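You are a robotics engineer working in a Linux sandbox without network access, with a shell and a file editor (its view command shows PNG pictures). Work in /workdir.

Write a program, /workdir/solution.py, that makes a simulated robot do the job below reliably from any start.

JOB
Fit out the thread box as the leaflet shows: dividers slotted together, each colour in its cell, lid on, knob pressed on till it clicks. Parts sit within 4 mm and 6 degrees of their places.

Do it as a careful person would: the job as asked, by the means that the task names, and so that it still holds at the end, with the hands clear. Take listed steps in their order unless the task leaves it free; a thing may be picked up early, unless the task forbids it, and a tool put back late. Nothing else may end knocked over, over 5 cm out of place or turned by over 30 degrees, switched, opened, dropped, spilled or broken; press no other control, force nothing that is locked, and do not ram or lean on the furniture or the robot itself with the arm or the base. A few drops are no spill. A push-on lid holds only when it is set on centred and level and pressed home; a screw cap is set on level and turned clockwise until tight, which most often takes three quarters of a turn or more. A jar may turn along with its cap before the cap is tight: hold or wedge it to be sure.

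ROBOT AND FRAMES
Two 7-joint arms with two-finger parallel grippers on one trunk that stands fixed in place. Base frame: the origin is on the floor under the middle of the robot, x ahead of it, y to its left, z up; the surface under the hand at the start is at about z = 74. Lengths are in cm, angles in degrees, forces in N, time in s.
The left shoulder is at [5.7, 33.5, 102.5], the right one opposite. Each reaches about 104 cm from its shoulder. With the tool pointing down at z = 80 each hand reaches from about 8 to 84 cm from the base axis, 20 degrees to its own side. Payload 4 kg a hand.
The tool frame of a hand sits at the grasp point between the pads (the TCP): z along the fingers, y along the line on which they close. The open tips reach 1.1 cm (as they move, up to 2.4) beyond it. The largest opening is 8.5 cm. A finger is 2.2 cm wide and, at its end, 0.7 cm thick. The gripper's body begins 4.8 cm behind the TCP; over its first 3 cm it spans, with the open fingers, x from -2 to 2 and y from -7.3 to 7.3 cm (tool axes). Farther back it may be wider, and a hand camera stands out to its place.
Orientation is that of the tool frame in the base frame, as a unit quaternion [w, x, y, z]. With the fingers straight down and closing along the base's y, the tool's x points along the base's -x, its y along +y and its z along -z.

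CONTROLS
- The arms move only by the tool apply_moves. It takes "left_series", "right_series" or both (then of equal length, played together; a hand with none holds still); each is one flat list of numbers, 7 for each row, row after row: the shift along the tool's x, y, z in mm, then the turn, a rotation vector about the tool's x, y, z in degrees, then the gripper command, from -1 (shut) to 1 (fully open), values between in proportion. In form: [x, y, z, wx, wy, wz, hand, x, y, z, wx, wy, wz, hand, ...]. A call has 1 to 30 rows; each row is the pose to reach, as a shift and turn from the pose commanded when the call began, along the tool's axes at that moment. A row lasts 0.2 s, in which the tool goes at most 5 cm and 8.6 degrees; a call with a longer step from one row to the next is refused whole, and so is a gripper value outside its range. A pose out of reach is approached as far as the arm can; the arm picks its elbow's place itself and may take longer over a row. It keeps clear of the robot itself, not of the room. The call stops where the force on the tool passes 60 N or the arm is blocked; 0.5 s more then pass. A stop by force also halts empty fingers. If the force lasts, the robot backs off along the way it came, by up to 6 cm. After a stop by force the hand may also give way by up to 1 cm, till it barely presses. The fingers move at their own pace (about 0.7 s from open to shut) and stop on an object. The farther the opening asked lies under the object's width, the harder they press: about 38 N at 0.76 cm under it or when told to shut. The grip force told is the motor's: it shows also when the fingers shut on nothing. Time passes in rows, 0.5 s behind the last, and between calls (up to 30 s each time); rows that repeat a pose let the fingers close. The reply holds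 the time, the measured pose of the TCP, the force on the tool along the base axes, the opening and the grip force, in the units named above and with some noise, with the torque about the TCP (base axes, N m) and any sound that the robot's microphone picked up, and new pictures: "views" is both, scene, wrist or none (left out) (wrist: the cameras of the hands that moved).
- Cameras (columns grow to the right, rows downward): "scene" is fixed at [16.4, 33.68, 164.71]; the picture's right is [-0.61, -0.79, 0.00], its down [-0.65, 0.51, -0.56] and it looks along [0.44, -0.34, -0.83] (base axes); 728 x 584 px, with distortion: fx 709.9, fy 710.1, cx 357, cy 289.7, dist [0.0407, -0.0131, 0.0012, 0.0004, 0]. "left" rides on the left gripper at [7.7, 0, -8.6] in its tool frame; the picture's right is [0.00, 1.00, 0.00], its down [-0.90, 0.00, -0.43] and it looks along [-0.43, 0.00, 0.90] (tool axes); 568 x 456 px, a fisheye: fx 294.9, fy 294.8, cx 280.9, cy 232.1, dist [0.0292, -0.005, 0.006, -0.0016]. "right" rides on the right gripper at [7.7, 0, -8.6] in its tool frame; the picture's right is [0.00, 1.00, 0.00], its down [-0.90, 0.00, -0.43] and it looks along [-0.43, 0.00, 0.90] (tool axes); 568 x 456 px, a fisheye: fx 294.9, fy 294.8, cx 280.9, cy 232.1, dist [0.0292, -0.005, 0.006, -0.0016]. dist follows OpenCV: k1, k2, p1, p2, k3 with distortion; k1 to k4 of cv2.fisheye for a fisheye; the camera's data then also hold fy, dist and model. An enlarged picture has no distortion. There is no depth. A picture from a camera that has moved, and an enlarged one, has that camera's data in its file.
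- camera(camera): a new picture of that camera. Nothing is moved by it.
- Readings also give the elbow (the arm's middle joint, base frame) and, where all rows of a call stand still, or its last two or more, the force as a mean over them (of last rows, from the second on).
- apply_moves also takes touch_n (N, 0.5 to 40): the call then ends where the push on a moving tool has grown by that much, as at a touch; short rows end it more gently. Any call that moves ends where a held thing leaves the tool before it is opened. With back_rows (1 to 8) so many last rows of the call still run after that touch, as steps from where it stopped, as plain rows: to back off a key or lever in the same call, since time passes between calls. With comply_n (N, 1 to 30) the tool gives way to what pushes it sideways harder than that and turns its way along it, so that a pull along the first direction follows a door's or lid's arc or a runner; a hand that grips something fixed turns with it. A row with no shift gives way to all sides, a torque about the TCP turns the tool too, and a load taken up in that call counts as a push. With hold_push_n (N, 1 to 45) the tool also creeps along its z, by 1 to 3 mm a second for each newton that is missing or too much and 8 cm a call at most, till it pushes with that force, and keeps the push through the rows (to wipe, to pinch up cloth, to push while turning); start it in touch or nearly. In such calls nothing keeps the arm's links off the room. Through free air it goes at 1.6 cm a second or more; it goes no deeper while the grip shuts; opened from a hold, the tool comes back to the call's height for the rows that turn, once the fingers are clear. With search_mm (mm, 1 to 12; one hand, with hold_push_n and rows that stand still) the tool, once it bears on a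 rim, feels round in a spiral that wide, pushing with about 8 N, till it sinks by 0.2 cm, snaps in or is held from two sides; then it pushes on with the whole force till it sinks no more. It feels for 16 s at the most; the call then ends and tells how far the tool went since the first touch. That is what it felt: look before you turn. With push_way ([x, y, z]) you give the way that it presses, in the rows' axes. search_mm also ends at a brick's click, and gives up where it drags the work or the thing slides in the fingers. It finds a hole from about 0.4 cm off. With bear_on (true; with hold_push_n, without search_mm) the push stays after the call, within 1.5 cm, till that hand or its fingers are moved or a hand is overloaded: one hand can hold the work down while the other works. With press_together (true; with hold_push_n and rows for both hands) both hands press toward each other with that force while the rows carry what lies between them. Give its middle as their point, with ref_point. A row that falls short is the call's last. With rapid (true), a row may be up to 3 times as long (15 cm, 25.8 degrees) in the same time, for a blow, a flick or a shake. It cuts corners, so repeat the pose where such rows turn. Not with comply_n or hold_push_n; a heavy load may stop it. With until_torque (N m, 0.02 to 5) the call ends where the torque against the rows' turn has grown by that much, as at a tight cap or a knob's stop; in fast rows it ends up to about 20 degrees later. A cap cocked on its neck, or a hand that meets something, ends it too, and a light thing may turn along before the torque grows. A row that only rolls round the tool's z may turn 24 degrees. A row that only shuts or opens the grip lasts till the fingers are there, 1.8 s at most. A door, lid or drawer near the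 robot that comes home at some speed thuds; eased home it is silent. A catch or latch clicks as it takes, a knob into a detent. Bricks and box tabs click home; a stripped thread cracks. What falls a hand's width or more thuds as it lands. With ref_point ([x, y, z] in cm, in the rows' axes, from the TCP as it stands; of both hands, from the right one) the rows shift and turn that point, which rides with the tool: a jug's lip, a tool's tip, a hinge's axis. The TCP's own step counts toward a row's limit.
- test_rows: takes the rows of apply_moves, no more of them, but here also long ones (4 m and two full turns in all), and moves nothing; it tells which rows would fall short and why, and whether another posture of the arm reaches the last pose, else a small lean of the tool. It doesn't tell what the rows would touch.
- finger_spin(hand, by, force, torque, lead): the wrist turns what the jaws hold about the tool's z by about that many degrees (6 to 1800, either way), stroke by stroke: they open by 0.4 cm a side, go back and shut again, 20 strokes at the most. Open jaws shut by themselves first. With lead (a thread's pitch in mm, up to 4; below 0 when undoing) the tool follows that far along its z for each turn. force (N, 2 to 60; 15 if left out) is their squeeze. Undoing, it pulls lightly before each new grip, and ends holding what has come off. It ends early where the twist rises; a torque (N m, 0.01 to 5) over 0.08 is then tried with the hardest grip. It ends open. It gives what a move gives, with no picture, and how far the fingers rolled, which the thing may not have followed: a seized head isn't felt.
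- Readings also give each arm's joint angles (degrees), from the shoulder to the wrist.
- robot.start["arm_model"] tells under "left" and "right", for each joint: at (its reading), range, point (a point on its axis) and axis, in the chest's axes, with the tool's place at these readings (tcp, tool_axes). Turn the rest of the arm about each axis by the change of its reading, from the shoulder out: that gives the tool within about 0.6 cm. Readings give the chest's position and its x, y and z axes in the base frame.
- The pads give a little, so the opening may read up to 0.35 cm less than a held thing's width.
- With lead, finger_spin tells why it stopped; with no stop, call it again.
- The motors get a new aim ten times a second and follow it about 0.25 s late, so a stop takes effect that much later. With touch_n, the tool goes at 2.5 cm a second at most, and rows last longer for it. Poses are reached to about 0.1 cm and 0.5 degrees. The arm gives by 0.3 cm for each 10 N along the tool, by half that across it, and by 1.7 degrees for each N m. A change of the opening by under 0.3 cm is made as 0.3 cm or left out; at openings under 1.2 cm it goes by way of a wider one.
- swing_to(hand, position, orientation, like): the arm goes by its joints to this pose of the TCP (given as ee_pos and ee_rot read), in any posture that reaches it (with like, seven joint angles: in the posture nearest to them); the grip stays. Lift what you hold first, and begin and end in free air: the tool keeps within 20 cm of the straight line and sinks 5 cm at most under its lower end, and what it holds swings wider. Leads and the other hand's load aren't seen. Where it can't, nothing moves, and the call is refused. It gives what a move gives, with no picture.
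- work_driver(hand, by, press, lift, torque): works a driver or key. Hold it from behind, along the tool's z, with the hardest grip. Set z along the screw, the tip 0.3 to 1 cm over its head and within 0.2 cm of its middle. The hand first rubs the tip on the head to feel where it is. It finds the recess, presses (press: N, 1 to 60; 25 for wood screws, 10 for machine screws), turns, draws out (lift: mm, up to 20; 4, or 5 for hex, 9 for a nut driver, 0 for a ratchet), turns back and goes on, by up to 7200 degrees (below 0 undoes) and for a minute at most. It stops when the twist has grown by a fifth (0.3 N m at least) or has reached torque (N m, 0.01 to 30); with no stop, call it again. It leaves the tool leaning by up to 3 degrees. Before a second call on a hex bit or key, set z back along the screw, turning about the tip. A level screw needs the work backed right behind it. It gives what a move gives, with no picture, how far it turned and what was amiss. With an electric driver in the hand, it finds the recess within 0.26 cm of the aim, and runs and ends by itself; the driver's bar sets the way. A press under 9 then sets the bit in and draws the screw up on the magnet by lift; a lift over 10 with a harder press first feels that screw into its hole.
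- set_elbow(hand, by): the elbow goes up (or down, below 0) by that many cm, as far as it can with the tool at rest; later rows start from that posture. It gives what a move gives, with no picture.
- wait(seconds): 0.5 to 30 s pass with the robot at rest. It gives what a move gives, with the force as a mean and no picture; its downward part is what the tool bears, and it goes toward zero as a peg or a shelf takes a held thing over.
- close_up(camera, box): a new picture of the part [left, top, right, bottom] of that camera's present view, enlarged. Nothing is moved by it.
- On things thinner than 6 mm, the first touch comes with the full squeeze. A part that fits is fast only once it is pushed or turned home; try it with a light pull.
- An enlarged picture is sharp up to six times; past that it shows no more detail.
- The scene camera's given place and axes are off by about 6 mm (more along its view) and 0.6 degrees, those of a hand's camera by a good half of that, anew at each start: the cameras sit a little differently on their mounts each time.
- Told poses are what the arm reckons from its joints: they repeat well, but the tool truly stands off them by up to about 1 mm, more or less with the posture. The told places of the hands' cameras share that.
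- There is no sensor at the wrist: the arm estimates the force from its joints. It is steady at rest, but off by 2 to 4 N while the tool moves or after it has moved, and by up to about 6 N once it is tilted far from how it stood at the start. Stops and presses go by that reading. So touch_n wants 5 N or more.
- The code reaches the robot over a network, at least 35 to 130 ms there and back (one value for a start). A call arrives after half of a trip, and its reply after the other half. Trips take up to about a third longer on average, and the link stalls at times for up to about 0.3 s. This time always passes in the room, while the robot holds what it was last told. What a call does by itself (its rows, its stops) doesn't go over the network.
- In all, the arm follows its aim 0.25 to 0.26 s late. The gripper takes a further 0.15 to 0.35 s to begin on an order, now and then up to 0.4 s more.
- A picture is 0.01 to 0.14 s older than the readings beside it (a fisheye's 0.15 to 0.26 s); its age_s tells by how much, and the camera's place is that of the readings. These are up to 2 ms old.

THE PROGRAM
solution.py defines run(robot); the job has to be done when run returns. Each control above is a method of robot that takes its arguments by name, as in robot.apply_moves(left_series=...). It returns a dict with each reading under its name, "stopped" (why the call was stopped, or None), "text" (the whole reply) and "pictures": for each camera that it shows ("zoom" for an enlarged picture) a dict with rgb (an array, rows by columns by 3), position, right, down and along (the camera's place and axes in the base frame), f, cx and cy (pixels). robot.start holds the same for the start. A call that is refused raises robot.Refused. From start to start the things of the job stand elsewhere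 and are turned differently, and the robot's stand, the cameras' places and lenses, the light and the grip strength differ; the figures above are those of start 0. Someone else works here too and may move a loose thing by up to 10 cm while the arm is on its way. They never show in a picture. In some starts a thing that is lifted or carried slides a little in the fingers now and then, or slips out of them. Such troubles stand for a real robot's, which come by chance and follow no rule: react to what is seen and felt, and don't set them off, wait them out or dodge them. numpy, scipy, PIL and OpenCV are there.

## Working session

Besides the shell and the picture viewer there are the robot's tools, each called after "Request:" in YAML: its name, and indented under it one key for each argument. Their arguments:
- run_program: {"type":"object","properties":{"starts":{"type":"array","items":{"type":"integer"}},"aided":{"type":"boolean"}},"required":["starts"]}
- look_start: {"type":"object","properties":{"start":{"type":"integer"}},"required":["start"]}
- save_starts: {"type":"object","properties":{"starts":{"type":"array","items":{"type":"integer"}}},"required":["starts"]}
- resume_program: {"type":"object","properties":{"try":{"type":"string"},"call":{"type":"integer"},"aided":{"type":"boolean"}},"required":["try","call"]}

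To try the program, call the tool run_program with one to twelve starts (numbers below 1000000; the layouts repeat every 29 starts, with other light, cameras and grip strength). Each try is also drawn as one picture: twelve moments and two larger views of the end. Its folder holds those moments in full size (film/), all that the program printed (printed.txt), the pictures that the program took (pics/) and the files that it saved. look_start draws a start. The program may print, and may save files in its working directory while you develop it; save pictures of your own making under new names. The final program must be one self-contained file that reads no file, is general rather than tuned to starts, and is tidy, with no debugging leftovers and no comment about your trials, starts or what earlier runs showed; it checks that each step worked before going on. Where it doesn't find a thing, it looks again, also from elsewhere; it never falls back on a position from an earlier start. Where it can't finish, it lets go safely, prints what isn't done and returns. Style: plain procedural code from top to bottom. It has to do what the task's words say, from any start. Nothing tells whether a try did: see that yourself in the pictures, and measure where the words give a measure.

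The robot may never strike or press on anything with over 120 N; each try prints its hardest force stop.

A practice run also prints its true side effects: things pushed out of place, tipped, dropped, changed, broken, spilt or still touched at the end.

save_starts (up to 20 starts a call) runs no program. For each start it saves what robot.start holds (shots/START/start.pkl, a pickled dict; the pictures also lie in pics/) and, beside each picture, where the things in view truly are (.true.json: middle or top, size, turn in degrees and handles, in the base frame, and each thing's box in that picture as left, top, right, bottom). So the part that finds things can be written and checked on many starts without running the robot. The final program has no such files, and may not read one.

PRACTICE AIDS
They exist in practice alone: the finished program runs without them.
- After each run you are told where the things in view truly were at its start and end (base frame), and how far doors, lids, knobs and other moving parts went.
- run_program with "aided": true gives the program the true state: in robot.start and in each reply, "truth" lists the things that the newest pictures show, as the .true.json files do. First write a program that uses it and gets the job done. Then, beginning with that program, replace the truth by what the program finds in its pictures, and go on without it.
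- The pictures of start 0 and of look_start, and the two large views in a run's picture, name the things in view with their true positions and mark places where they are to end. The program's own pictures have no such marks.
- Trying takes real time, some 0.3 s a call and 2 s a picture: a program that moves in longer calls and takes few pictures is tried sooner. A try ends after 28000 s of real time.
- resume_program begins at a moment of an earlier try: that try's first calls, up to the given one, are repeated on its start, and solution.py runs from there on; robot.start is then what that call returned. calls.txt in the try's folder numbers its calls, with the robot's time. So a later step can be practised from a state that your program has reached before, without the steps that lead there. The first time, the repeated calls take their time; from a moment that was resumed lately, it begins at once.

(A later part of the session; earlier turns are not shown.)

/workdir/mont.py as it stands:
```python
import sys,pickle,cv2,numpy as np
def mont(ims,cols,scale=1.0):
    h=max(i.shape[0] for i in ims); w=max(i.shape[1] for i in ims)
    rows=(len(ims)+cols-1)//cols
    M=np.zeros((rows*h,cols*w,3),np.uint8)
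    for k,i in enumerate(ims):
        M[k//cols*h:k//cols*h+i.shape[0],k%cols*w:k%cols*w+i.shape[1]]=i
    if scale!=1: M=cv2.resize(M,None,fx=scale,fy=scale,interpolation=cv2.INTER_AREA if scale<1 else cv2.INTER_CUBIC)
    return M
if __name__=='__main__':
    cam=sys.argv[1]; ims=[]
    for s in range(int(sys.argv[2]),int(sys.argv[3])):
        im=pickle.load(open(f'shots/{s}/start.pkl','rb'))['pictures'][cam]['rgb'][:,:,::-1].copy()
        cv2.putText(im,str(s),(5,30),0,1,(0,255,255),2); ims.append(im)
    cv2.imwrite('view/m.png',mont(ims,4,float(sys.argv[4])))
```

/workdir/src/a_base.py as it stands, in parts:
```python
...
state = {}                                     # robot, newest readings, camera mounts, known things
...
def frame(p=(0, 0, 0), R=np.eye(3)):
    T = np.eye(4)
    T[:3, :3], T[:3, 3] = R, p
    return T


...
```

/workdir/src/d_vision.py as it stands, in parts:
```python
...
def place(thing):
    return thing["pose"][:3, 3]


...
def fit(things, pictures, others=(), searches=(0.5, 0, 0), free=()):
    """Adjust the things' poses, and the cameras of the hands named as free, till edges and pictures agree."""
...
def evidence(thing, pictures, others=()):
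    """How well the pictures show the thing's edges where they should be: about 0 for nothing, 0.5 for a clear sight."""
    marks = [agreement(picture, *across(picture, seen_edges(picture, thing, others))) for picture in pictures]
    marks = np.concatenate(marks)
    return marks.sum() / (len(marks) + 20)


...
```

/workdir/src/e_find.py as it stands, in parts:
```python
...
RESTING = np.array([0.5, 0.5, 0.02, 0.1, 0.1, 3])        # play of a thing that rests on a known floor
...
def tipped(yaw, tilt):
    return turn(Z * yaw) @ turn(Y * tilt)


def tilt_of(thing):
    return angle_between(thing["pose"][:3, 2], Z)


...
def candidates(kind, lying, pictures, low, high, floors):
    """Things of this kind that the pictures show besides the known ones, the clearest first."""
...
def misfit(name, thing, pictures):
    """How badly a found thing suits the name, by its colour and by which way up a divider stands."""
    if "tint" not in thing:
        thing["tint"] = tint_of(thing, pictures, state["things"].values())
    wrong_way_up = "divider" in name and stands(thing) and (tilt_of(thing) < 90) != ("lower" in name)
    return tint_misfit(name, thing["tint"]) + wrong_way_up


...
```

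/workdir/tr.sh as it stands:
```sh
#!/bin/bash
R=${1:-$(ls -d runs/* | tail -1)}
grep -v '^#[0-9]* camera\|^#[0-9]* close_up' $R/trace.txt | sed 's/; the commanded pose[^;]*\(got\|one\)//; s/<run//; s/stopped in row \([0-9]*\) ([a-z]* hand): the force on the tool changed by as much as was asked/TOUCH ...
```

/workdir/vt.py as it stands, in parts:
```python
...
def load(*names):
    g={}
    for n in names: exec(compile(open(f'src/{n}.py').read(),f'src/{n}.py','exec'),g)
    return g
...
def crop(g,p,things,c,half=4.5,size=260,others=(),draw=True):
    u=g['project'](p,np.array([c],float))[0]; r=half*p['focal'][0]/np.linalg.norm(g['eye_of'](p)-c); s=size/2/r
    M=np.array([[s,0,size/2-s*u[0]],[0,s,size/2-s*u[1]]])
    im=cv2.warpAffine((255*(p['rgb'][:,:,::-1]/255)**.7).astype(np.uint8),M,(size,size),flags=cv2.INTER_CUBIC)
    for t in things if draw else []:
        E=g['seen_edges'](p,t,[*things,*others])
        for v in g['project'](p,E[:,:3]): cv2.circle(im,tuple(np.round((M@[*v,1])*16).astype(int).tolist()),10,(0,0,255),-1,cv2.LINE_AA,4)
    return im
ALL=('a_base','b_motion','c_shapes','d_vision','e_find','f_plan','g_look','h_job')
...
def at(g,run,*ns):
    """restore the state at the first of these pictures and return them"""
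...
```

```bash
cd /workdir && ./tr.sh runs/019_start20 | sed -n '274,300p' | cut -c1-260; echo; ./tr.sh runs/019_start27 | sed -n '171,225p' | cut -c1-250
```

```text
PLAN blue left cost 0.9 final False from blue [60.91 17.26 77.04] y-100.1 t133.4 | err[ 0.01 -0.04 -0.06] y-76.0 t50
#229 t443 set_opening<take l n4  p[61.1, 16.35, 89.63] y-60p-0r-0 F[-0.6, -0.9, 0.6] g5.0 q[42, 51, 54, 72, 140, -76, -110] e11 d[-0.1 -0.1  0. ][-0.1 -0.1 -0. ]  
#230 t445 travel<close_in l n7  p[60.85, 16.25, 85.3] y-91p0r0 F[-0.9, -0.5, 2.3] g5.0 q[40, 52, 46, 75, 142, -69, -80] e12 d[-0.4  0.   0.1][-0.1  0.1  0.2]  
   refit [231] OK ev0.40 moved0.20 blue [60.95 17.15 77.2 ] y-100.4 t132.0 | err[ 0.05 -0.15  0.1 ] y-76.0 t50
#232 t448 lower<close_in l n9 {'touch_n': 8} p[61.01, 16.08, 82.13] y-91p-1r0 F[-1.4, -0.8, 1.7] g5.0 q[40, 55, 46, 76, 141, -66, -80] e11 d[ 0.7  0.1 -0. ][-0.4  0.2 -0. ]  
   refit [233] OK ev0.43 moved0.05 blue [60.97 17.19 77.22] y-100.5 t131.1 | err[ 0.07 -0.11  0.12] y-76.0 t50
#234 t448 close_in<take l n1  p[60.94, 15.99, 81.98] y-91p-2r-0 F[-1.3, -1.5, 1.3] g5.0 q[41, 55, 47, 76, 142, -66, -81] e11 d[-0.1 -0.8  0.4][ 0.2 -0.3 -0.1]  
#235 t450 lower<take l n7 {'touch_n': 8} p[60.93, 16.18, 79.71] y-91p-2r0 F[-0.8, -0.5, 0.2] g5.0 q[41, 57, 46, 77, 140, -63, -80] e10 d[-0.2  1.1 -0.3][ 0.2 -0.1 -0. ]  
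#236 t453 set_opening<take l n4  p[60.95, 16.14, 79.72] y-91p-2r0 F[-0.7, -1.0, 1.3] g3.47 q[41, 57, 46, 77, 140, -63, -80] e10 d[ 0.2 -0.4  0.1][0. 0. 0.]  
#237 t455 rise<take l n8  p[60.93, 16.14, 88.84] y-91p-2r0 F[-2.2, 0.0, 0.3] g3.47 q[41, 50, 49, 72, 146, -73, -83] e12 d[-0.2  0.  -0.1][-0.  0.  0.]  
STEP at 237
#238 t462 travel<put l n24  p[42.9, 3.98, 88.69] y0p46r0 F[-1.1, 1.0, 0.2] g3.47 q[106, 101, 123, 130, 86, -79, -160] e-7 d[ 0.6 -0.2  0.9][-0.   0.2  0.1]  
   hold [239, 240] ev0.44>0.48 d[-0.03  0.    0.12][0.15 0.52 0.15] before  err[-0.05  0.08  0.19] y10.0 t2 after blue [44.12  3.98 86.08] y0.1 t179.7 | err[0.02 0.08 0.08] y10.0 t2
#241 t466 lower<set_down l n22 {'touch_n': 8} p[42.85, 3.96, 83.26] y0p46r0 F[-2.6, -0.4, 0.8] g3.47 q[102, 118, 129, 131, 77, -92, -167] e-3 d[ 0.5 -0.5 22.4][ 0.  -0.   0.2]  
#242 t468 rise<travel l n5  p[42.84, 3.98, 88.67] y0p46r0 F[-2.3, -1.3, 0.4] g3.47 q[103, 106, 129, 130, 85, -86, -160] e-7 d[-0.1  0.2 -0.5][ 0.   0.1 -0.1]  
   hold [243, 244] ev0.49>0.50 d[-0.01  0.02 -0.03][-0.02 -0.3  -0.02] before  err[ 0.04 -0.03  0.05] y10.0 t2 after blue [44.01  3.95 86.06] y0.1 t179.6 | err[ 0.01 -0.05  0.06] y10.0 t2
#245 t472 lower<set_down l n22 {'touch_n': 8} p[42.84, 4.05, 83.43] y-0p46r0 F[-2.3, -1.0, 1.7] g3.47 q[102, 118, 130, 132, 77, -93, -166] e-3 d[ 0.3  0.2 24.3][ 0.1  0.3 -0.3]  
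#246 t474 rise<travel l n5  p[42.78, 4.02, 88.68] y-0p46r0 F[-0.3, 0.2, 0.2] g3.47 q[103, 106, 129, 130, 85, -87, -160] e-7 d[-0.6 -0.3 -0.3][ 0.  0. -0.]  
   hold [247, 248] ev0.48>0.48 d[ 0.03 -0.01  0.02][0.  0.4 0. ] before  err[-0.05 -0.01  0.08] y10.0 t2 after blue [43.99  4.   86.09] y-0.3 t179.8 | err[-0.01  0.    0.09] y10.0 t2
#249 t478 lower<set_down l n22 {'touch_n': 8} p[42.82, 4.01, 83.3] y0p46r0 F[-2.2, -0.2, 1.1] g3.47 q[102, 118, 130, 131, 77, -93, -167] e-3 d[ 0.2 -0.1 23.1][ 0.1 -0.2  0.2]  
#250 t479 rise<travel l n5  p[42.87, 4.03, 88.7] y0p46r0 F[-0.9, 0.6, -0.5] g3.47 q[103, 106, 129, 130, 85, -86, -161] e-7 d[0.5 0.2 0. ][-0.   0.1  0. ]  
   hold [251, 252] ev0.49>0.49 d[-0.02  0.01 -0.02][-0.15 -0.64 -0.16] before  err[-0.02  0.02  0.11] y10.0 t2 after blue [44.05  4.01 86.11] y0.2 t179.5 | err[-0.05  0.01  0.11] y10.0 t2
#253 t483 lower<set_down l n22 {'touch_n': 8} p[42.78, 4.0, 83.53] y-0p46r-0 F[-2.3, -1.1, 0.4] g3.47 q[101, 119, 132, 132, 77, -94, -167] e-3 d[-0.1 -0.2 25.5][ 0.   0.2 -0.1]  
#254 t485 rise<travel l n5  p[42.76, 4.03, 88.65] y-0p46r-0 F[-2.5, -0.7, 0.6] g3.47 q[104, 105, 127, 130, 85, -85, -160] e-7 d[-0.2  0.3 -0.4][0. 0. 0.]  
   hold [255, 256] ev0.48>0.49 d[0.01 0.01 0.02][0.11 0.48 0.12] before  err[-0.04  0.01 -0.04] y10.0 t2 after blue [43.97  4.   86.06] y-0.1 t179.7 | err[-0.03  0.   -0.04] y10.0 t2
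#257 t489 lower<set_down l n22 {'touch_n': 8} p[42.78, 3.99, 83.43] y-0p47r0 F[-1.0, 0.5, 1.1] g3.47 q[102, 118, 130, 132, 77, -92, -167] e-3 d[-0.2 -0.4 24.3][-0.2 -0.5 -0. ]  
SETBACK the blue does not go down into its place

PLAN red left cost 0.5 final False from red [42.24 31.24 75.75] y-116.0 t90.0 | err[-0.06  0.04  0.05] y-93.0 t90
#147 t298 set_opening<take l n4  p[42.42, 30.91, 88.1] y-60p-0r-0 F[1.3, 0.1, 0.1] g5.04 q[-35, 31, -54, 114, 33, 51, 23] e46 d[-0.1  0.1 -0.1][-0.   0.  -0.1]  
#148 t301 travel<close_in l n11  p[42.23, 31.28, 84.71] y-2p0r0 F[2.2, 1.3, 0.9] g5.04 q[-23, 29, -34, 118, 25, 40, -26] e41 d[-0.1  0.4  0.2][-0.1  0.   0.3]  
   refit [149] OK ev0.39 moved0.02 red [42.27 31.24 75.75] y-92.5 t90.0 | err[-0.03  0.04  0.05] y-93.0 t90
#150 t304 lower<close_in l n14 {'touch_n': 8} p[42.28, 31.22, 79.7] y-2p0r-0 F[1.2, -1.6, 0.5] g5.04 q[-17, 34, -28, 121, 31, 31, -31] e41 d[ 0.2 -0.2 -0.5][ 0.1 -0.2  0.1]  
   refit [151] OK ev0.44 moved0.06 red [42.3  31.19 75.75] y-92.8 t90.0 | err[-0.   -0.01  0.05] y-93.0 t90
#152 t305 close_in<take l n1  p[42.33, 31.22, 79.63] y-3p0r0 F[1.0, -0.8, 1.1] g5.04 q[-18, 35, -28, 120, 31, 32, -30] e41 d[0.4 0.3 0.8][-0.1  0.  -0.1]  
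#153 t307 lower<take l n7 {'touch_n': 8} p[42.29, 31.19, 77.32] y-3p-0r0 F[1.5, -0.5, 1.6] g5.04 q[-15, 38, -25, 121, 33, 28, -32] e40 d[-0.  -0.  -0.3][-0.1  0.1 -0.2]  
#154 t309 set_opening<take l n4  p[42.3, 31.2, 77.35] y-3p-0r0 F[1.5, -0.5, 1.9] g3.43 q[-15, 38, -25, 121, 33, 28, -32] e40 d[0.1 0.1 0.3][0. 0. 0.]  
#155 t311 rise<take l n8  p[42.24, 31.15, 85.92] y-3p-0r0 F[1.9, -0.2, 0.4] g3.43 q[-24, 28, -36, 117, 23, 42, -23] e41 d[-0.6 -0.5 -0.1][0.  0.  0.1]  
STEP at 155
#156 t313 travel<put l n8  p[37.97, 10.0, 85.79] y0p0r-0 F[1.8, -0.6, 0.4] g3.43 q[12, 30, -33, 112, 23, 45, -58] e29 d[-0.3  0.  -1.4][ 0.1 -0.1  0. ]  
   hold [157, 158] ev0.31>0.37 d[-0.04 -0.   -0.08][-0.    0.44 -0.39] before  err[ 0.07  0.   -0.01] y-90.0 t90 after red [37.94 10.   84.27] y-168.2 t89.5 | err[0.04 0.   0.07] y-90.0 t90
#159 t318 lower<set_down l n20 {'touch_n': 8} p[38.05, 10.02, 78.74] y-0p-0r-0 F[0.9, 1.1, 0.6] g3.43 q[16, 38, -28, 115, 30, 34, -64] e26 d[ 0.   0.2 -0.3][ 0.1 -0.1  0. ]  
#160 t320 lower<set_down l n5 {'touch_n': 8} p[38.08, 9.96, 77.33] y-0p-0r-0 F[0.1, 0.5, 5.0] g3.43 q[18, 40, -26, 115, 32, 32, -65] e25 d[ 0.3 -0.4  2.1][ 0.1 -0.2  0. ]  
#161 t321 set_opening<put l n4  p[38.07, 9.98, 77.17] y-0p-1r0 F[1.8, 0.4, 1.9] g4.51 q[17, 40, -26, 115, 32, 32, -65] e26 d[-0.1  0.2 -1.6][-0.3  0.3  0. ]  
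#162 t323 rise<put l n7  p[38.05, 10.0, 84.78] y-0p-1r0 F[0.1, 0.1, 0.3] g4.51 q[12, 32, -33, 112, 24, 44, -58] e29 d[-0.2  0.2 -0.1][ 0. -0.  0.]  
   refit [163, 164] OK ev0.38 moved0.07 red [38.07  9.99 75.75] y-89.6 t90.0 | err[-0.03 -0.01  0.05] y-90.0 t90
STEP at 164
#165 t326 set_opening<open_wide l n4  p[38.06, 9.98, 84.76] y-0p-1r0 F[-0.1, 0.1, 0.5] g8.52 q[12, 32, -33, 112, 24, 44, -58] e29 d[ 0.1 -0.2 -0.2][0. 0. 0.]  
#166 t328 travel<look_from l n12  p[38.21, 10.21, 88.22] y60p0r0 F[1.5, -1.0, 0.8] g8.52 q[22, 25, -18, 110, 10, 46, -105] e27 d[-0.1 -0.4  0.7][ 0.1 -0.1 -0.3]  
#168 t334 travel<look_from l n21  p[38.01, 10.1, 88.12] y-67p0r0 F[2.1, -0.8, 1.7] g8.52 q[0, 34, -52, 109, 33, 53, -1] e34 d[ 0.3  0.1 -0.6][-0.   0.   0.2]  
#169 t338 travel<look_from l n20  p[37.77, 9.95, 88.15] y180p0r0 F[0.5, 0.6, 0.7] g8.52 q[-10, 51, -79, 109, 54, 70, 91] e40 d[-0.  -0.4  0. ][ 0.   0.  -0.1]  
#171 t343 travel<look_from l n22  p[38.16, 9.73, 88.2] y-60p-0r-0 F[0.9, 0.0, 0.4] g8.52 q[1, 34, -51, 108, 33, 54, -8] e33 d[-0.6 -0.   0.5][ 0.3  0.1 -0.1]  
PLAN red left cost 2.0 final False from red [38.02  9.97 75.75] y-169.5 t90.0 | err[-0.08 -0.03  0.05] y-90.0 t90
#173 t347 set_opening<take l n4  p[38.16, 9.73, 88.2] y-60p-0r-0 F[0.9, 0.0, 0.3] g5.04 q[1, 34, -51, 108, 33, 54, -8] e33 d[0. 0. 0.][0. 0. 0.]  
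#174 t350 travel<close_in l n16  p[38.84, 9.96, 84.94] y-1p-30r0 F[0.0, 0.1, 0.9] g5.04 q[6, 51, -35, 85, 10, 77, -40] e30 d[ 0.3  0.  -0.2][-0.1  0.2  0. ]  
   refit [175] OK ev0.44 moved0.09 red [38.1   9.96 75.75] y-90.2 t90.0 | err[ 0.   -0.04  0.05] y-90.0 t90
#176 t354 lower<close_in l n16 {'touch_n': 8} p[38.95, 9.98, 79.46] y-0p-30r-0 F[0.9, -0.7, -0.5] g5.04 q[7, 55, -33, 86, 11, 70, -40] e29 d[ 0.5  0.2 -0.7][ 0.1 -0.2  0.2]  
   refit [177] OK ev0.50 moved0.05 red [38.15  9.96 75.75] y-90.0 t90.0 | err[ 0.05 -0.04  0.05] y-90.0 t90
#178 t355 close_in<take l n1  p[38.96, 9.98, 79.38] y-0p-30r-0 F[0.7, -1.1, -0.4] g5.04 q[7, 56, -33, 86, 11, 70, -40] e29 d[0.1 0.2 0.5][ 0.1 -0.2  0. ]  
#179 t357 lower<take l n7 {'touch_n': 8} p[38.95, 9.92, 77.12] y-0p-30r0 F[0.1, 0.3, 1.0] g5.04 q[8, 58, -32, 86, 12, 68, -39] e29 d[ 0.  -0.4 -0.1][-0.1  0.3 -0. ]  
#180 t359 set_opening<take l n4  p[38.97, 9.92, 77.13] y-0p-30r0 F[0.2, 0.4, 1.0] g3.43 q[8, 58, -32, 86, 12, 68, -39] e29 d[0.2 0.  0.1][-0.  -0.1  0. ]  
#181 t361 rise<take l n8  p[38.9, 9.88, 85.75] y-0p-30r0 F[1.2, -0.1, 0.6] g3.43 q[6, 50, -35, 84, 9, 78, -40] e30 d[-0.7 -0.4  0.3][ 0.1 -0.  -0.1]  
STEP at 181
#182 t366 travel<put l n17  p[36.67, 0.06, 86.3] y-0p60r0 F[4.0, -0.2, 1.3] g3.43 q[94, 44, 15, 129, 91, 49, -172] e3 d[0.5 0.6 0. ][-0.1 -0.2 -0.1]  
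   hold [183, 184] ev0.36>0.49 d[-0.1  -0.04  0.1 ][-0.22  1.21 -0.36] before  err[-0.04  0.06  0.11] y-118.0 t180 after red [38.09  0.09 85.37] y179.9 t1.5 | err[-0.01  0.09 -0.03] y-118.0 t180
#185 t370 lower<set_down l n20 {'touch_n': 8} p[36.59, -0.06, 79.38] y0p59r-0 F[3.3, 0.1, 2.1] g3.43 q[56, 64, -37, 126, 103, 91, -176] e2 d[-0.1 -0.2  0.1][-0.  -0.   0.2]  
#186 t372 lower<set_down l n5 {'touch_n': 8} p[36.6, -0.08, 77.86] y-0p59r-0 F[3.7, -1.9, 4.5] g3.43 q[53, 69, -42, 126, 106, 98, -176] e2 d[-0.  -0.4  1.4][-0.2 -0.1 -0.4]  
#187 t373 set_opening<put l n4  p[36.57, -0.06, 77.75] y0p59r-0 F[3.2, -1.0, 1.4] g4.56 q[52, 69, -42, 125, 106, 98, -175] e2 d[-0.3  0.2 -1.1][0.  0.4 0.4]  
#188 t375 rise<put l n6  p[36.52, -0.04, 84.63] y0p59r-0 F[3.8, -0.3, 1.1] g4.56 q[50, 58, -47, 127, 99, 96, -168] e6 d[-0.5  0.2 -0.5][-0.  0.  0.]  
   refit [189, 190] OK ev0.47 moved0.04 red [37.95 -0.05 76.9 ] y179.6 t0.0 | err[-0.05  0.05  0.  ] y-118.0 t180
STEP at 190
#191 t377 set_opening<open_wide l n4  p[36.53, -0.03, 84.63] y0p59r-0 F[3.9, -0.3, 1.2] g8.52 q[50, 59, -47, 127, 99, 96, -168] e6 d[0.1 0.1 0. ][0. 0. 0.]  
#192 t379 travel<watch_box l n15  p[38.54, 3.35, 87.38] y11p45r19 F[4.3, -0.5, 1.9] g8.52 q[26, 72, -82, 134, 106, 118, -176] e17 d[-36.7 -73.5 -54.8][ 37.4 -20.3 -26.5]  
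#193 t382 travel<park l n13  p[43.98, 31.0, 101.96] y-0p-0r0 F[1.0, -0.6, 0.3] g8.52 q[-44, 58, -110, 97, 54, 103, -63] e58 d[-0.2  0.  -0.4][-0.2  0.1 -0.1]  
#194 t385 travel<park r n9  p[46.29, -22.61, 100.96] y-82p-16r-13 F[-2.9, 0.2, -0.5] g8.52 q[5, 9, 4, 107, -23, 55, -69] e-33 d[ 0.  -0.4  0.1][ 0.4 -0.2  0.3]  
#195 t387 travel<park r n9  p[44.8, -27.96, 101.64] y-29p0r-7 F[-1.6, 0.4, -0.3] g8.52 q[3, 11, 1, 101, -7, 65, -29] e-33 d[-0.2  0.2  0.2][-0.3  0.2 -0.3]  
#196 t389 travel<park r n8  p[44.04, -30.94, 102.02] y-0p0r-0 F[-1.4, 0.5, 0.9] g8.52 q[1, 12, -2, 98, 0, 70, -3] e-33 d[0.4 0.6 0.2][ 0.3 -0.2 -0.2]  
#197 t393 travel<survey l n15  p[55.68, 23.59, 95.35] y-80p-0r0 F[2.2, 0.7, 0.5] g8.52 q[-25, 65, -96, 80, 67, 100, 21] e50 d[ 0.2  0.1 -0.5][0.3 0.2 0.1]  
#199 t397 travel<survey l n19  p[35.69, 14.07, 90.99] y-0p25r0 F[2.6, 0.4, 1.3] g8.52 q[-12, 36, -86, 133, 73, 63, -118] e39 d[0.3 0.7 0.4][-0.2 -0.1 -0.2]  
#201 t400 travel<survey l n8  p[57.88, 13.14, 92.91] y-20p25r-0 F[2.1, -0.3, 2.2] g8.52 q[-23, 55, -84, 102, 79, 64, -61] e47 d[ 0.2 -0.  -0.4][0.1 0.  0.1]  
#203 t402 travel<survey l n9  p[63.66, 35.99, 92.97] y-0p25r0 F[2.2, -0.1, 0.1] g8.52 q[-46, 58, -84, 98, 78, 64, -53] e59 d[ 0.  -0.1  0.2][-0.1 -0.1 -0. ]  
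#205 t404 travel<survey l n9  p[39.67, 41.97, 93.01] y-0p25r0 F[2.4, -0.5, 1.5] g8.52 q[-86, 51, -107, 135, 73, 59, -58] e65 d[ 0.1 -0.3  0.6][-0.1 -0.1 -0. ]  
#207 t409 travel<survey l n18  p[53.63, 30.91, 93.61] y75p15r-1 F[1.8, 0.2, 0.7] g8.52 q[-23, 43, -62, 91, 53, 79, -125] e45 d[-0.2 -0.6 -0.9][ 0.3  0.5 -0. ]  
```

```bash
cd /workdir && cat p1.py; ls runs | tr '\n' ' '; ./tr.sh runs/019_start27 | grep -A16 "PLAN lid" | head -3 | cut -c1-200;  ./tr.sh runs/019_start27 | grep -B12 "SETBACK no hand" | head -14 | cut -c1-220; grep -A18 STOCK runs/019_start27/trace.txt | tail -19 | grep knob; grep "^#[12] " runs/019_start27/trace.txt | cut -c1-200
```

```text
# offline planner test on true layouts
from vt import *
import json
g=load('a_base','b_motion','c_shapes','d_vision','e_find','f_plan'); globals().update(g)
np.set_printoptions(precision=1,suppress=True,linewidth=200)
def settool(h,T):
    x,y,z,w=Rotation.from_matrix(T[:3,:3]).as_quat(); state['reply'].update({h+'_ee_rot':(w,x,y,z),h+'_ee_pos':T[:3,3]})
def desc(T):
    return f"y{heading(np.cross(Z,T[:3,1])*-1*-1):.0f}p{np.degrees(np.arcsin(T[2,0])):.0f}r{np.degrees(np.arcsin(T[2,1])):.0f}"
def why(h,t,goals):
    import collections
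    obst=solids_of(o for o in state['things'].values() if o is not t); w=WIDTH[t['kind']]
    def r(T,op):
        if T[2,2]>=-.4: return 'flat'
        if np.linalg.norm(hand_line(T)[:,None]-hand_line(tool(OTHER[h])),axis=-1).min()<16: return 'other'
        if carry(T,hand_points(8.5))[:,1].min()<state['wall']: return 'wall'
        if not np.isfinite(posture(h,T)[1]): return 'reach'
        if not np.isfinite(posture(h,shifted(T,ENTRY*Z))[1]): return 'reach7'
        if not np.isfinite(room_cost(T,(w,op),[])): return 'ground'
        return 'ok' if np.isfinite(room_cost(T,(w,op),obst)) else 'room'
    G=list(divider_grips(t['pose']) if t['kind']=='divider' else round_grips(t)); C=collections.defaultdict(collections.Counter); E=collections.defaultdict(collections.Counter)
    for grip,pose,op,_ in G:
        a=r(grip,op); k=round(np.degrees(np.arcsin(grip[2,0]))/5)*5; C[k][a]+=1
        if a=='ok':
            for goal in goals: E[k][r(goal@inverse(inverse(grip)@pose),w+.9)]+=1
    for k in sorted(C): print('  ',k,dict(C[k]),'->',dict(E[k]))
for s in range(int(sys.argv[1]),int(sys.argv[2])):
    T={}
    for c in ['scene','left','right']:
        for t in json.load(open(f'shots/{s}/pics/000_{c}.true.json'))['things']: T[(t['name'],tuple(t['centre']))]=t
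    th={}; D=sorted([t for t in T.values() if 'div' in t['name']],key=lambda t:t['centre'][0])
    for n,t in zip(DIVIDERS,D): th[n]=dict(kind='divider',pose=frame(t['centre'],tipped(t['yaw'],t['tilt'])))
    for t in T.values():
        n=t['name']; c=np.array(t['centre'])
        if n=='thread box': th['box']=dict(kind='box',pose=frame(c-2.8*Z,tipped(t['yaw'],0)))
        elif n=='window lid': th['lid']=dict(kind='lid',pose=frame(c-3.6*Z,tipped(t['yaw'],0)))
        elif n=='lid knob': th['knob']=dict(kind='knob',pose=frame(c,tipped(t['yaw'],t['tilt'])))
        elif 'reel' in n:
            yaw=t['yaw']+90
            if 20<t['tilt']<70: yaw=heading(place(th['box'])-c)
            th[n.split()[0]]=dict(kind='reel',pose=frame(c,tipped(yaw if t['tilt']>10 else 0,t['tilt'])))
    gr=np.full((64,124),TABLE+.6); gr[:20,:]=TABLE
    for n,t in th.items():
        if t['kind'] in('reel','knob'):
            i,j=np.rint(place(t)[:2]-AREA[0]).astype(int); low=round(place(t)[2],1) in (75.7,76.9,77.2) and t['kind']=='reel' or place(t)[2]<75.4
            gr[max(i-3,0):i+4,max(j-3,0):j+4]=TABLE+(0 if low else .6)
    state.update(things=th,ground=gr,reply={},shoulder={h:np.array([5.7,33.5*SIDE[h],102.5]) for h in SIDE},wall=min(place(t)[1]-(9 if n=='lid' else 0) for n,t in th.items())-11)
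    b=place(th['box']); W={}
    for h in SIDE: settool(h,frame((44,31*SIDE[h],102),aim(0)))
    for h in SIDE: settool(OTHER[h],frame((44,-61*SIDE[h],102),aim(0))); W[h]=viewpoint(h,b+(-20,29*SIDE[h],30),b+8*Z)
    out=[]; t0=time.time()
    for n in ORDER:
        if n not in th: out.append(n+'?'); continue
        t=th[n]
        for k in range(5):
            h='left' if place(t)[1]>b[1] else 'right'
            settool(OTHER[h],W[OTHER[h]]); up=stands(t); t1=time.time()
            for goals in next_places(n):
                p=plan_carry(h,t,goals)
                if p and p['cost']<10: break
            if len(sys.argv)>3 and (p is None or n=="knob" and k==1): why(h,t,next_places(n)[0])
            if p is None: out.append(f'**NONE {n} {place(t)} t{tilt_of(t):.0f}**'); t['pose']=places_of(n)[0]; break
            if p['cost']>5 or not up: out.append(f"{n[:8]}{'' if up else '^'} c{p['cost']:.1f} {desc(t['pose']@p['grip'])}>{desc(p['goal']@inverse(p['hold']))}")
            t['pose']=p['goal']
            if up: break
    print(s,f'{time.time()-t0:.0f}s','; '.join(out),flush=True)
002_start1 004_start4 005_start27 006_start17 007_start17 008_start0 009_start0 010_start0 011_start0 012_start3 013_start3 014_start0 015_start0 016_start116 016_start117 016_start118 016_start119 016_start120 016_start121 016_start122 016_start123 016_start124 016_start125 016_start126 016_start127 017_start0 017_start11 017_start19 017_start5 018_start11 018_start19 018_start5 019_start0 019_start1 019_start11 019_start16 019_start2 019_start20 019_start27 019_start3 019_start7 PLAN lid right cost 0.9 final True from lid [ 68.15 -28.16  78.31] y-0.1 t0.3 | err[ 0.05 -0.06  0.11] y-90.0 t0 OLD
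#545 t1002 set_opening<take r n4  p[47.52, -18.5, 100.47] y-120p-30r-0 F[-1.5, 0.1, 0.6] g1.56 q[64, 30, 90, 114, -63, 76, -72] e-14 d[0. 0. 0.][0. 0. 0.]  
#546 t1005 travel<close_in r n9  p[51.39, -20.26, 97.71] y-84p-19r-15 F[-2.8, 0.8, 0.5] g1.56 q[53, 33, 77, 106, -60, 74, -37] e-15 d[ 0.4  0.3 -0.1][0.1 0.2 0. ]  
#571 t1041 travel<look_from r n8  p[58.21, -24.78, 87.1] y74p-0r0 F[-0.9, 0.1, -0.4] g8.52 q[33, 44, 42, 85, -32, 63, 90] e-18 d[0.1 0.8 0.6][-0.3  0.2 -0. ]  
#572 t1043 travel<look_from r n8  p[54.9, -46.56, 87.44] y60p0r-0 F[0.0, 2.0, -0.1] g8.52 q[12, 43, 47, 90, -34, 63, 104] e-28 d[ 0.1 -0.6 -0.6][ 0.4 -0.2  0. ]  
#574 t1046 travel<look_from r n8  p[54.71, -46.3, 87.5] y21p0r-0 F[-2.9, 1.9, -0.4] g8.52 q[16, 45, 56, 90, -40, 66, 70] e-25 d[-0.7 -0.5  0.5][-0.2  0.1  0.1]  
#575 t1048 travel<look_from r n8  p[54.64, -45.81, 87.43] y-31p0r-0 F[-1.2, 0.1, -0.5] g8.52 q[21, 51, 67, 92, -49, 71, 24] e-22 d[ 0.3  0.3 -0.3][-0.2 -0.3 -0.1]  
#576 t1050 travel<look_from r n8  p[54.47, -45.41, 87.51] y-89p-0r0 F[1.8, 0.8, -0.6] g8.52 q[25, 57, 79, 92, -57, 80, -28] e-19 d[ 0.5 -0.4  0.3][0.1 0.1 0.2]  
#577 t1053 travel<look_from r n8  p[54.29, -44.98, 87.48] y-137p0r0 F[-1.3, 1.7, -2.4] g8.52 q[27, 63, 86, 92, -62, 86, -74] e-17 d[ 0.2  0.1 -0.1][ 0.   0.2 -0.1]  
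#578 t1055 travel<look_from r n7  p[54.15, -44.75, 87.52] y-165p0r-0 F[-2.1, 0.3, -1.2] g8.52 q[27, 65, 90, 93, -65, 89, -100] e-16 d[-0.3  0.2  0.2][-0.1  0.1 -0.2]  
#580 t1057 travel<look_from r n7  p[54.4, -45.58, 87.46] y-127p-0r0 F[-1.5, 0.5, 0.4] g8.52 q[26, 61, 84, 92, -61, 84, -64] e-18 d[-0.2 -0.1 -0.5][ 0.1 -0.1  0.1]  
#581 t1059 travel<look_from r n6  p[54.72, -46.45, 87.54] y-85p-0r0 F[-1.2, 2.8, -1.9] g8.52 q[23, 57, 78, 90, -57, 80, -25] e-20 d[0.  0.3 0.4][0.  0.1 0. ]  
#582 t1060 travel<look_from r n6  p[54.89, -47.01, 87.54] y-60p0r-0 F[-0.9, 2.0, -1.7] g8.52 q[22, 54, 73, 90, -54, 76, -1] e-21 d[-0.   0.1  0.4][-0.1 -0.4  0.1]  
#584 t1065 travel<watch_box r n8  p[50.96, -31.78, 94.52] y-94p-14r-7 F[-1.1, 0.3, -1.9] g8.52 q[41, 44, 84, 105, -60, 83, -35] e-15 d[ 0.3 -0.2  0.1][-0.1  0.1 -0.4]  
#585 t1067 travel<watch_box r n8  p[47.47, -18.94, 100.47] y-120p-30r0 F[-1.9, -0.1, -2.3] g8.52 q[62, 37, 97, 114, -67, 86, -68] e-10 d[-1.  -0.8  0.7][0.3 0.2 0.4]  
SETBACK no hand can get at the knob
--
     knob [ 54.72 -47.24  74.41] y0.3 t10.5 | err[ 0.02 -0.24 -0.69] y-151.0 t180 OLD ev0.44
#1 t8 swing l n0  p[44.01, 31.02, 101.96] y-0p-0r-0 F[1.1, 0.6, 0.5] g8.52 q[-13, 13, -20, 98, 5, 70, -8] e36  
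#2 t16 swing r n0  p[44.0, -30.97, 101.98] y-0p0r-0 F[-1.4, 0.5, -1.0] g8.52 q[-11, 12, -17, 98, 4, 70, -7] e-35  
```

```bash
cd /workdir && export OMP_NUM_THREADS=1 && cat > w4.py <<'E'
from vt import *
g=load(*ALL); globals().update(g); np.set_printoptions(precision=2,suppress=True)
run='019_start27'
P=at(g,run,573,579,583); k=state['things'].pop('knob'); print(place(k),tilt_of(k)); m=place(k)
C=candidates('knob',True,P,m[:2]-5,m[:2]+5,[74.,74.6])
for c in C[:14]: print(place(c),round(tilt_of(c)),round(c['evidence'],2),round(misfit('knob',c,P),2))
t=dict(kind='knob',pose=frame((54.7,-47,75.05),tipped(0,180)),play=RESTING); fit([t],P); print('true',place(t),evidence(t,P))
cv2.imwrite('view/m.png',np.vstack([np.hstack([crop(g,p,[x],place(t),2.5,300,draw=d) for p in P]) for x,d in((t,False),(t,True),(C[0],True))]))
E
python3 w4.py
```

```text
[ 54.74 -46.76  75.1 ] 0.00011482541396941157
[ 54.64 -47.15  74.34] 3 0.46 0.06
[ 54.63 -47.14  74.34] 3 0.46 0.06
[ 54.64 -47.13  75.06] 180 0.39 0.1
[ 54.64 -47.13  75.06] 180 0.39 0.1
[ 54.61 -47.43  74.67] 50 0.29 0.09
[ 54.6  -46.78  74.62] 50 0.27 0.03
[ 54.91 -47.1   74.67] 46 0.27 0.03
[ 54.56 -46.71  74.56] 54 0.26 0.05
[ 54.54 -47.24  75.1 ] 60 0.2 0.11
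[ 54.53 -47.25  75.1 ] 60 0.19 0.11
[ 54.76 -47.1   75.1 ] 60 0.19 0.09
[ 54.52 -46.99  75.1 ] 60 0.19 0.15
[ 54.39 -47.12  75.1 ] 60 0.18 0.09
[ 54.44 -47.1   75.1 ] 60 0.18 0.13
true [ 54.64 -47.13  75.06] 0.38575011797224273
```

View /workdir/view/m.png

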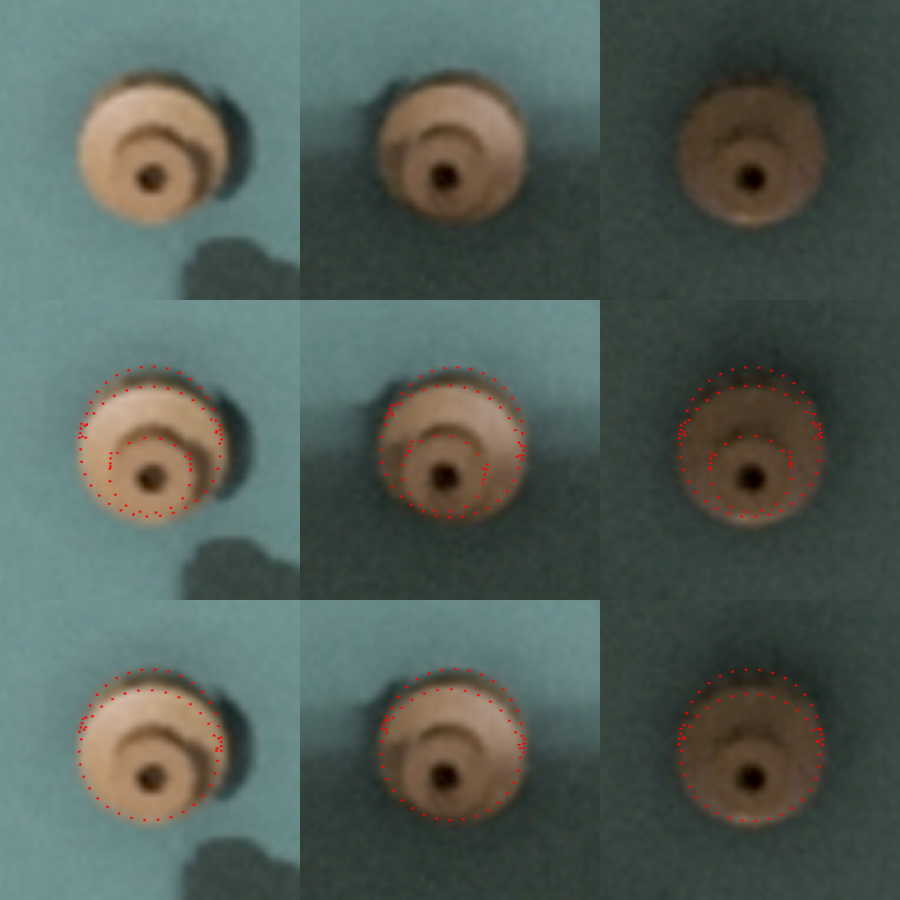

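```bash
cd /workdir && python3 - <<'E'
import json,glob,numpy as np
for s in range(29):
    T={}
    for q in (s,s+29):
      for f in glob.glob(f'/workdir/shots/{q}/pics/*.true.json'):
        for t in json.load(open(f))['things']: T[t['name']+(str(round(t['centre'][0])) if 'div' in t['name'] else '')]=t
    odd=[(n,t) for n,t in T.items() if 8<t['tilt']<172 or ('knob' in n and t['tilt']>8)]
    b=T.get('thread box')
    print(s,len(T),'box',b and (b['centre'][:2],b['yaw']),'; '.join(f"{n.replace(' reel','').replace('lid knob','KNOB')[:6]}({t['centre'][0]:.0f},{t['centre'][1]:.0f},{t['centre'][2]},t{t['tilt']},y{t['yaw']:.0f})" for n,t in odd), '' if 'lid knob' in T else 'knob unseen')
E
```

```text
0 16 box ([63.0, -8.0], -74.0)  
1 16 box ([67.2, -9.9], -8.0) pink(48,15,75.7,t90,y90) 
2 16 box ([72.1, 5.7], -94.0) purple(59,-42,75.7,t90,y175); white(52,27,75.7,t90,y96) 
3 16 box ([70.9, 9.5], 169.0) purple(49,-30,75.7,t91,y-88) 
4 16 box ([64.1, 10.6], -10.0) red(42,41,75.7,t90,y-91) 
5 16 box ([64.2, -1.6], -92.0) yellow(43,39,75.7,t90,y85); green(51,-47,75.7,t90,y-1) 
6 16 box ([65.0, -4.4], -87.0) green(48,-53,75.7,t90,y175) 
7 16 box ([69.4, -4.7], 100.0) KNOB(54,-48,75.1,t60,y164) 
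8 16 box ([70.0, 0.7], -85.0)  
9 16 box ([66.4, 5.3], 97.0) purple(56,-40,75.7,t90,y4) 
10 16 box ([66.2, 3.7], -169.0)  
11 16 box ([65.5, 6.6], -93.0)  
12 16 box ([64.7, -7.5], -91.0)  
13 16 box ([61.2, 9.3], 102.0)  
14 16 box ([68.5, -5.4], 80.0) red(47,24,75.7,t90,y-95) 
15 16 box ([64.7, -0.2], -8.0)  
16 16 box ([62.7, 5.1], -91.0) blue(59,17,77.2,t42,y19) 
17 16 box ([68.2, 8.0], -176.0)  
18 16 box ([68.3, 3.2], -88.0)  
19 16 box ([72.0, -6.3], -87.0) white(52,20,75.7,t91,y-90) 
20 16 box ([68.8, 5.2], -90.0) blue(61,17,77.2,t41,y-76) 
21 16 box ([66.0, -8.1], 96.0) orange(52,18,75.7,t90,y90); blue(68,6,75.7,t90,y175) 
22 16 box ([69.9, -5.9], -5.0) red(47,24,75.7,t91,y-86) 
23 16 box ([67.1, -7.8], -90.0) blue(54,5,75.7,t91,y-15) 
24 16 box ([63.9, -1.4], -85.0) yellow(42,38,75.7,t90,y-93) 
25 16 box ([58.7, 1.4], 173.0) black(43,37,75.7,t90,y92) 
26 16 box ([63.7, 4.9], -1.0) red(43,33,75.7,t90,y89) 
27 16 box ([61.2, 0.9], -179.0) red(42,31,75.7,t90,y-93); green(42,-40,75.7,t90,y-90); KNOB(55,-47,75.1,t180,y-151) 
28 16 box ([70.0, -5.7], -89.0)  
```

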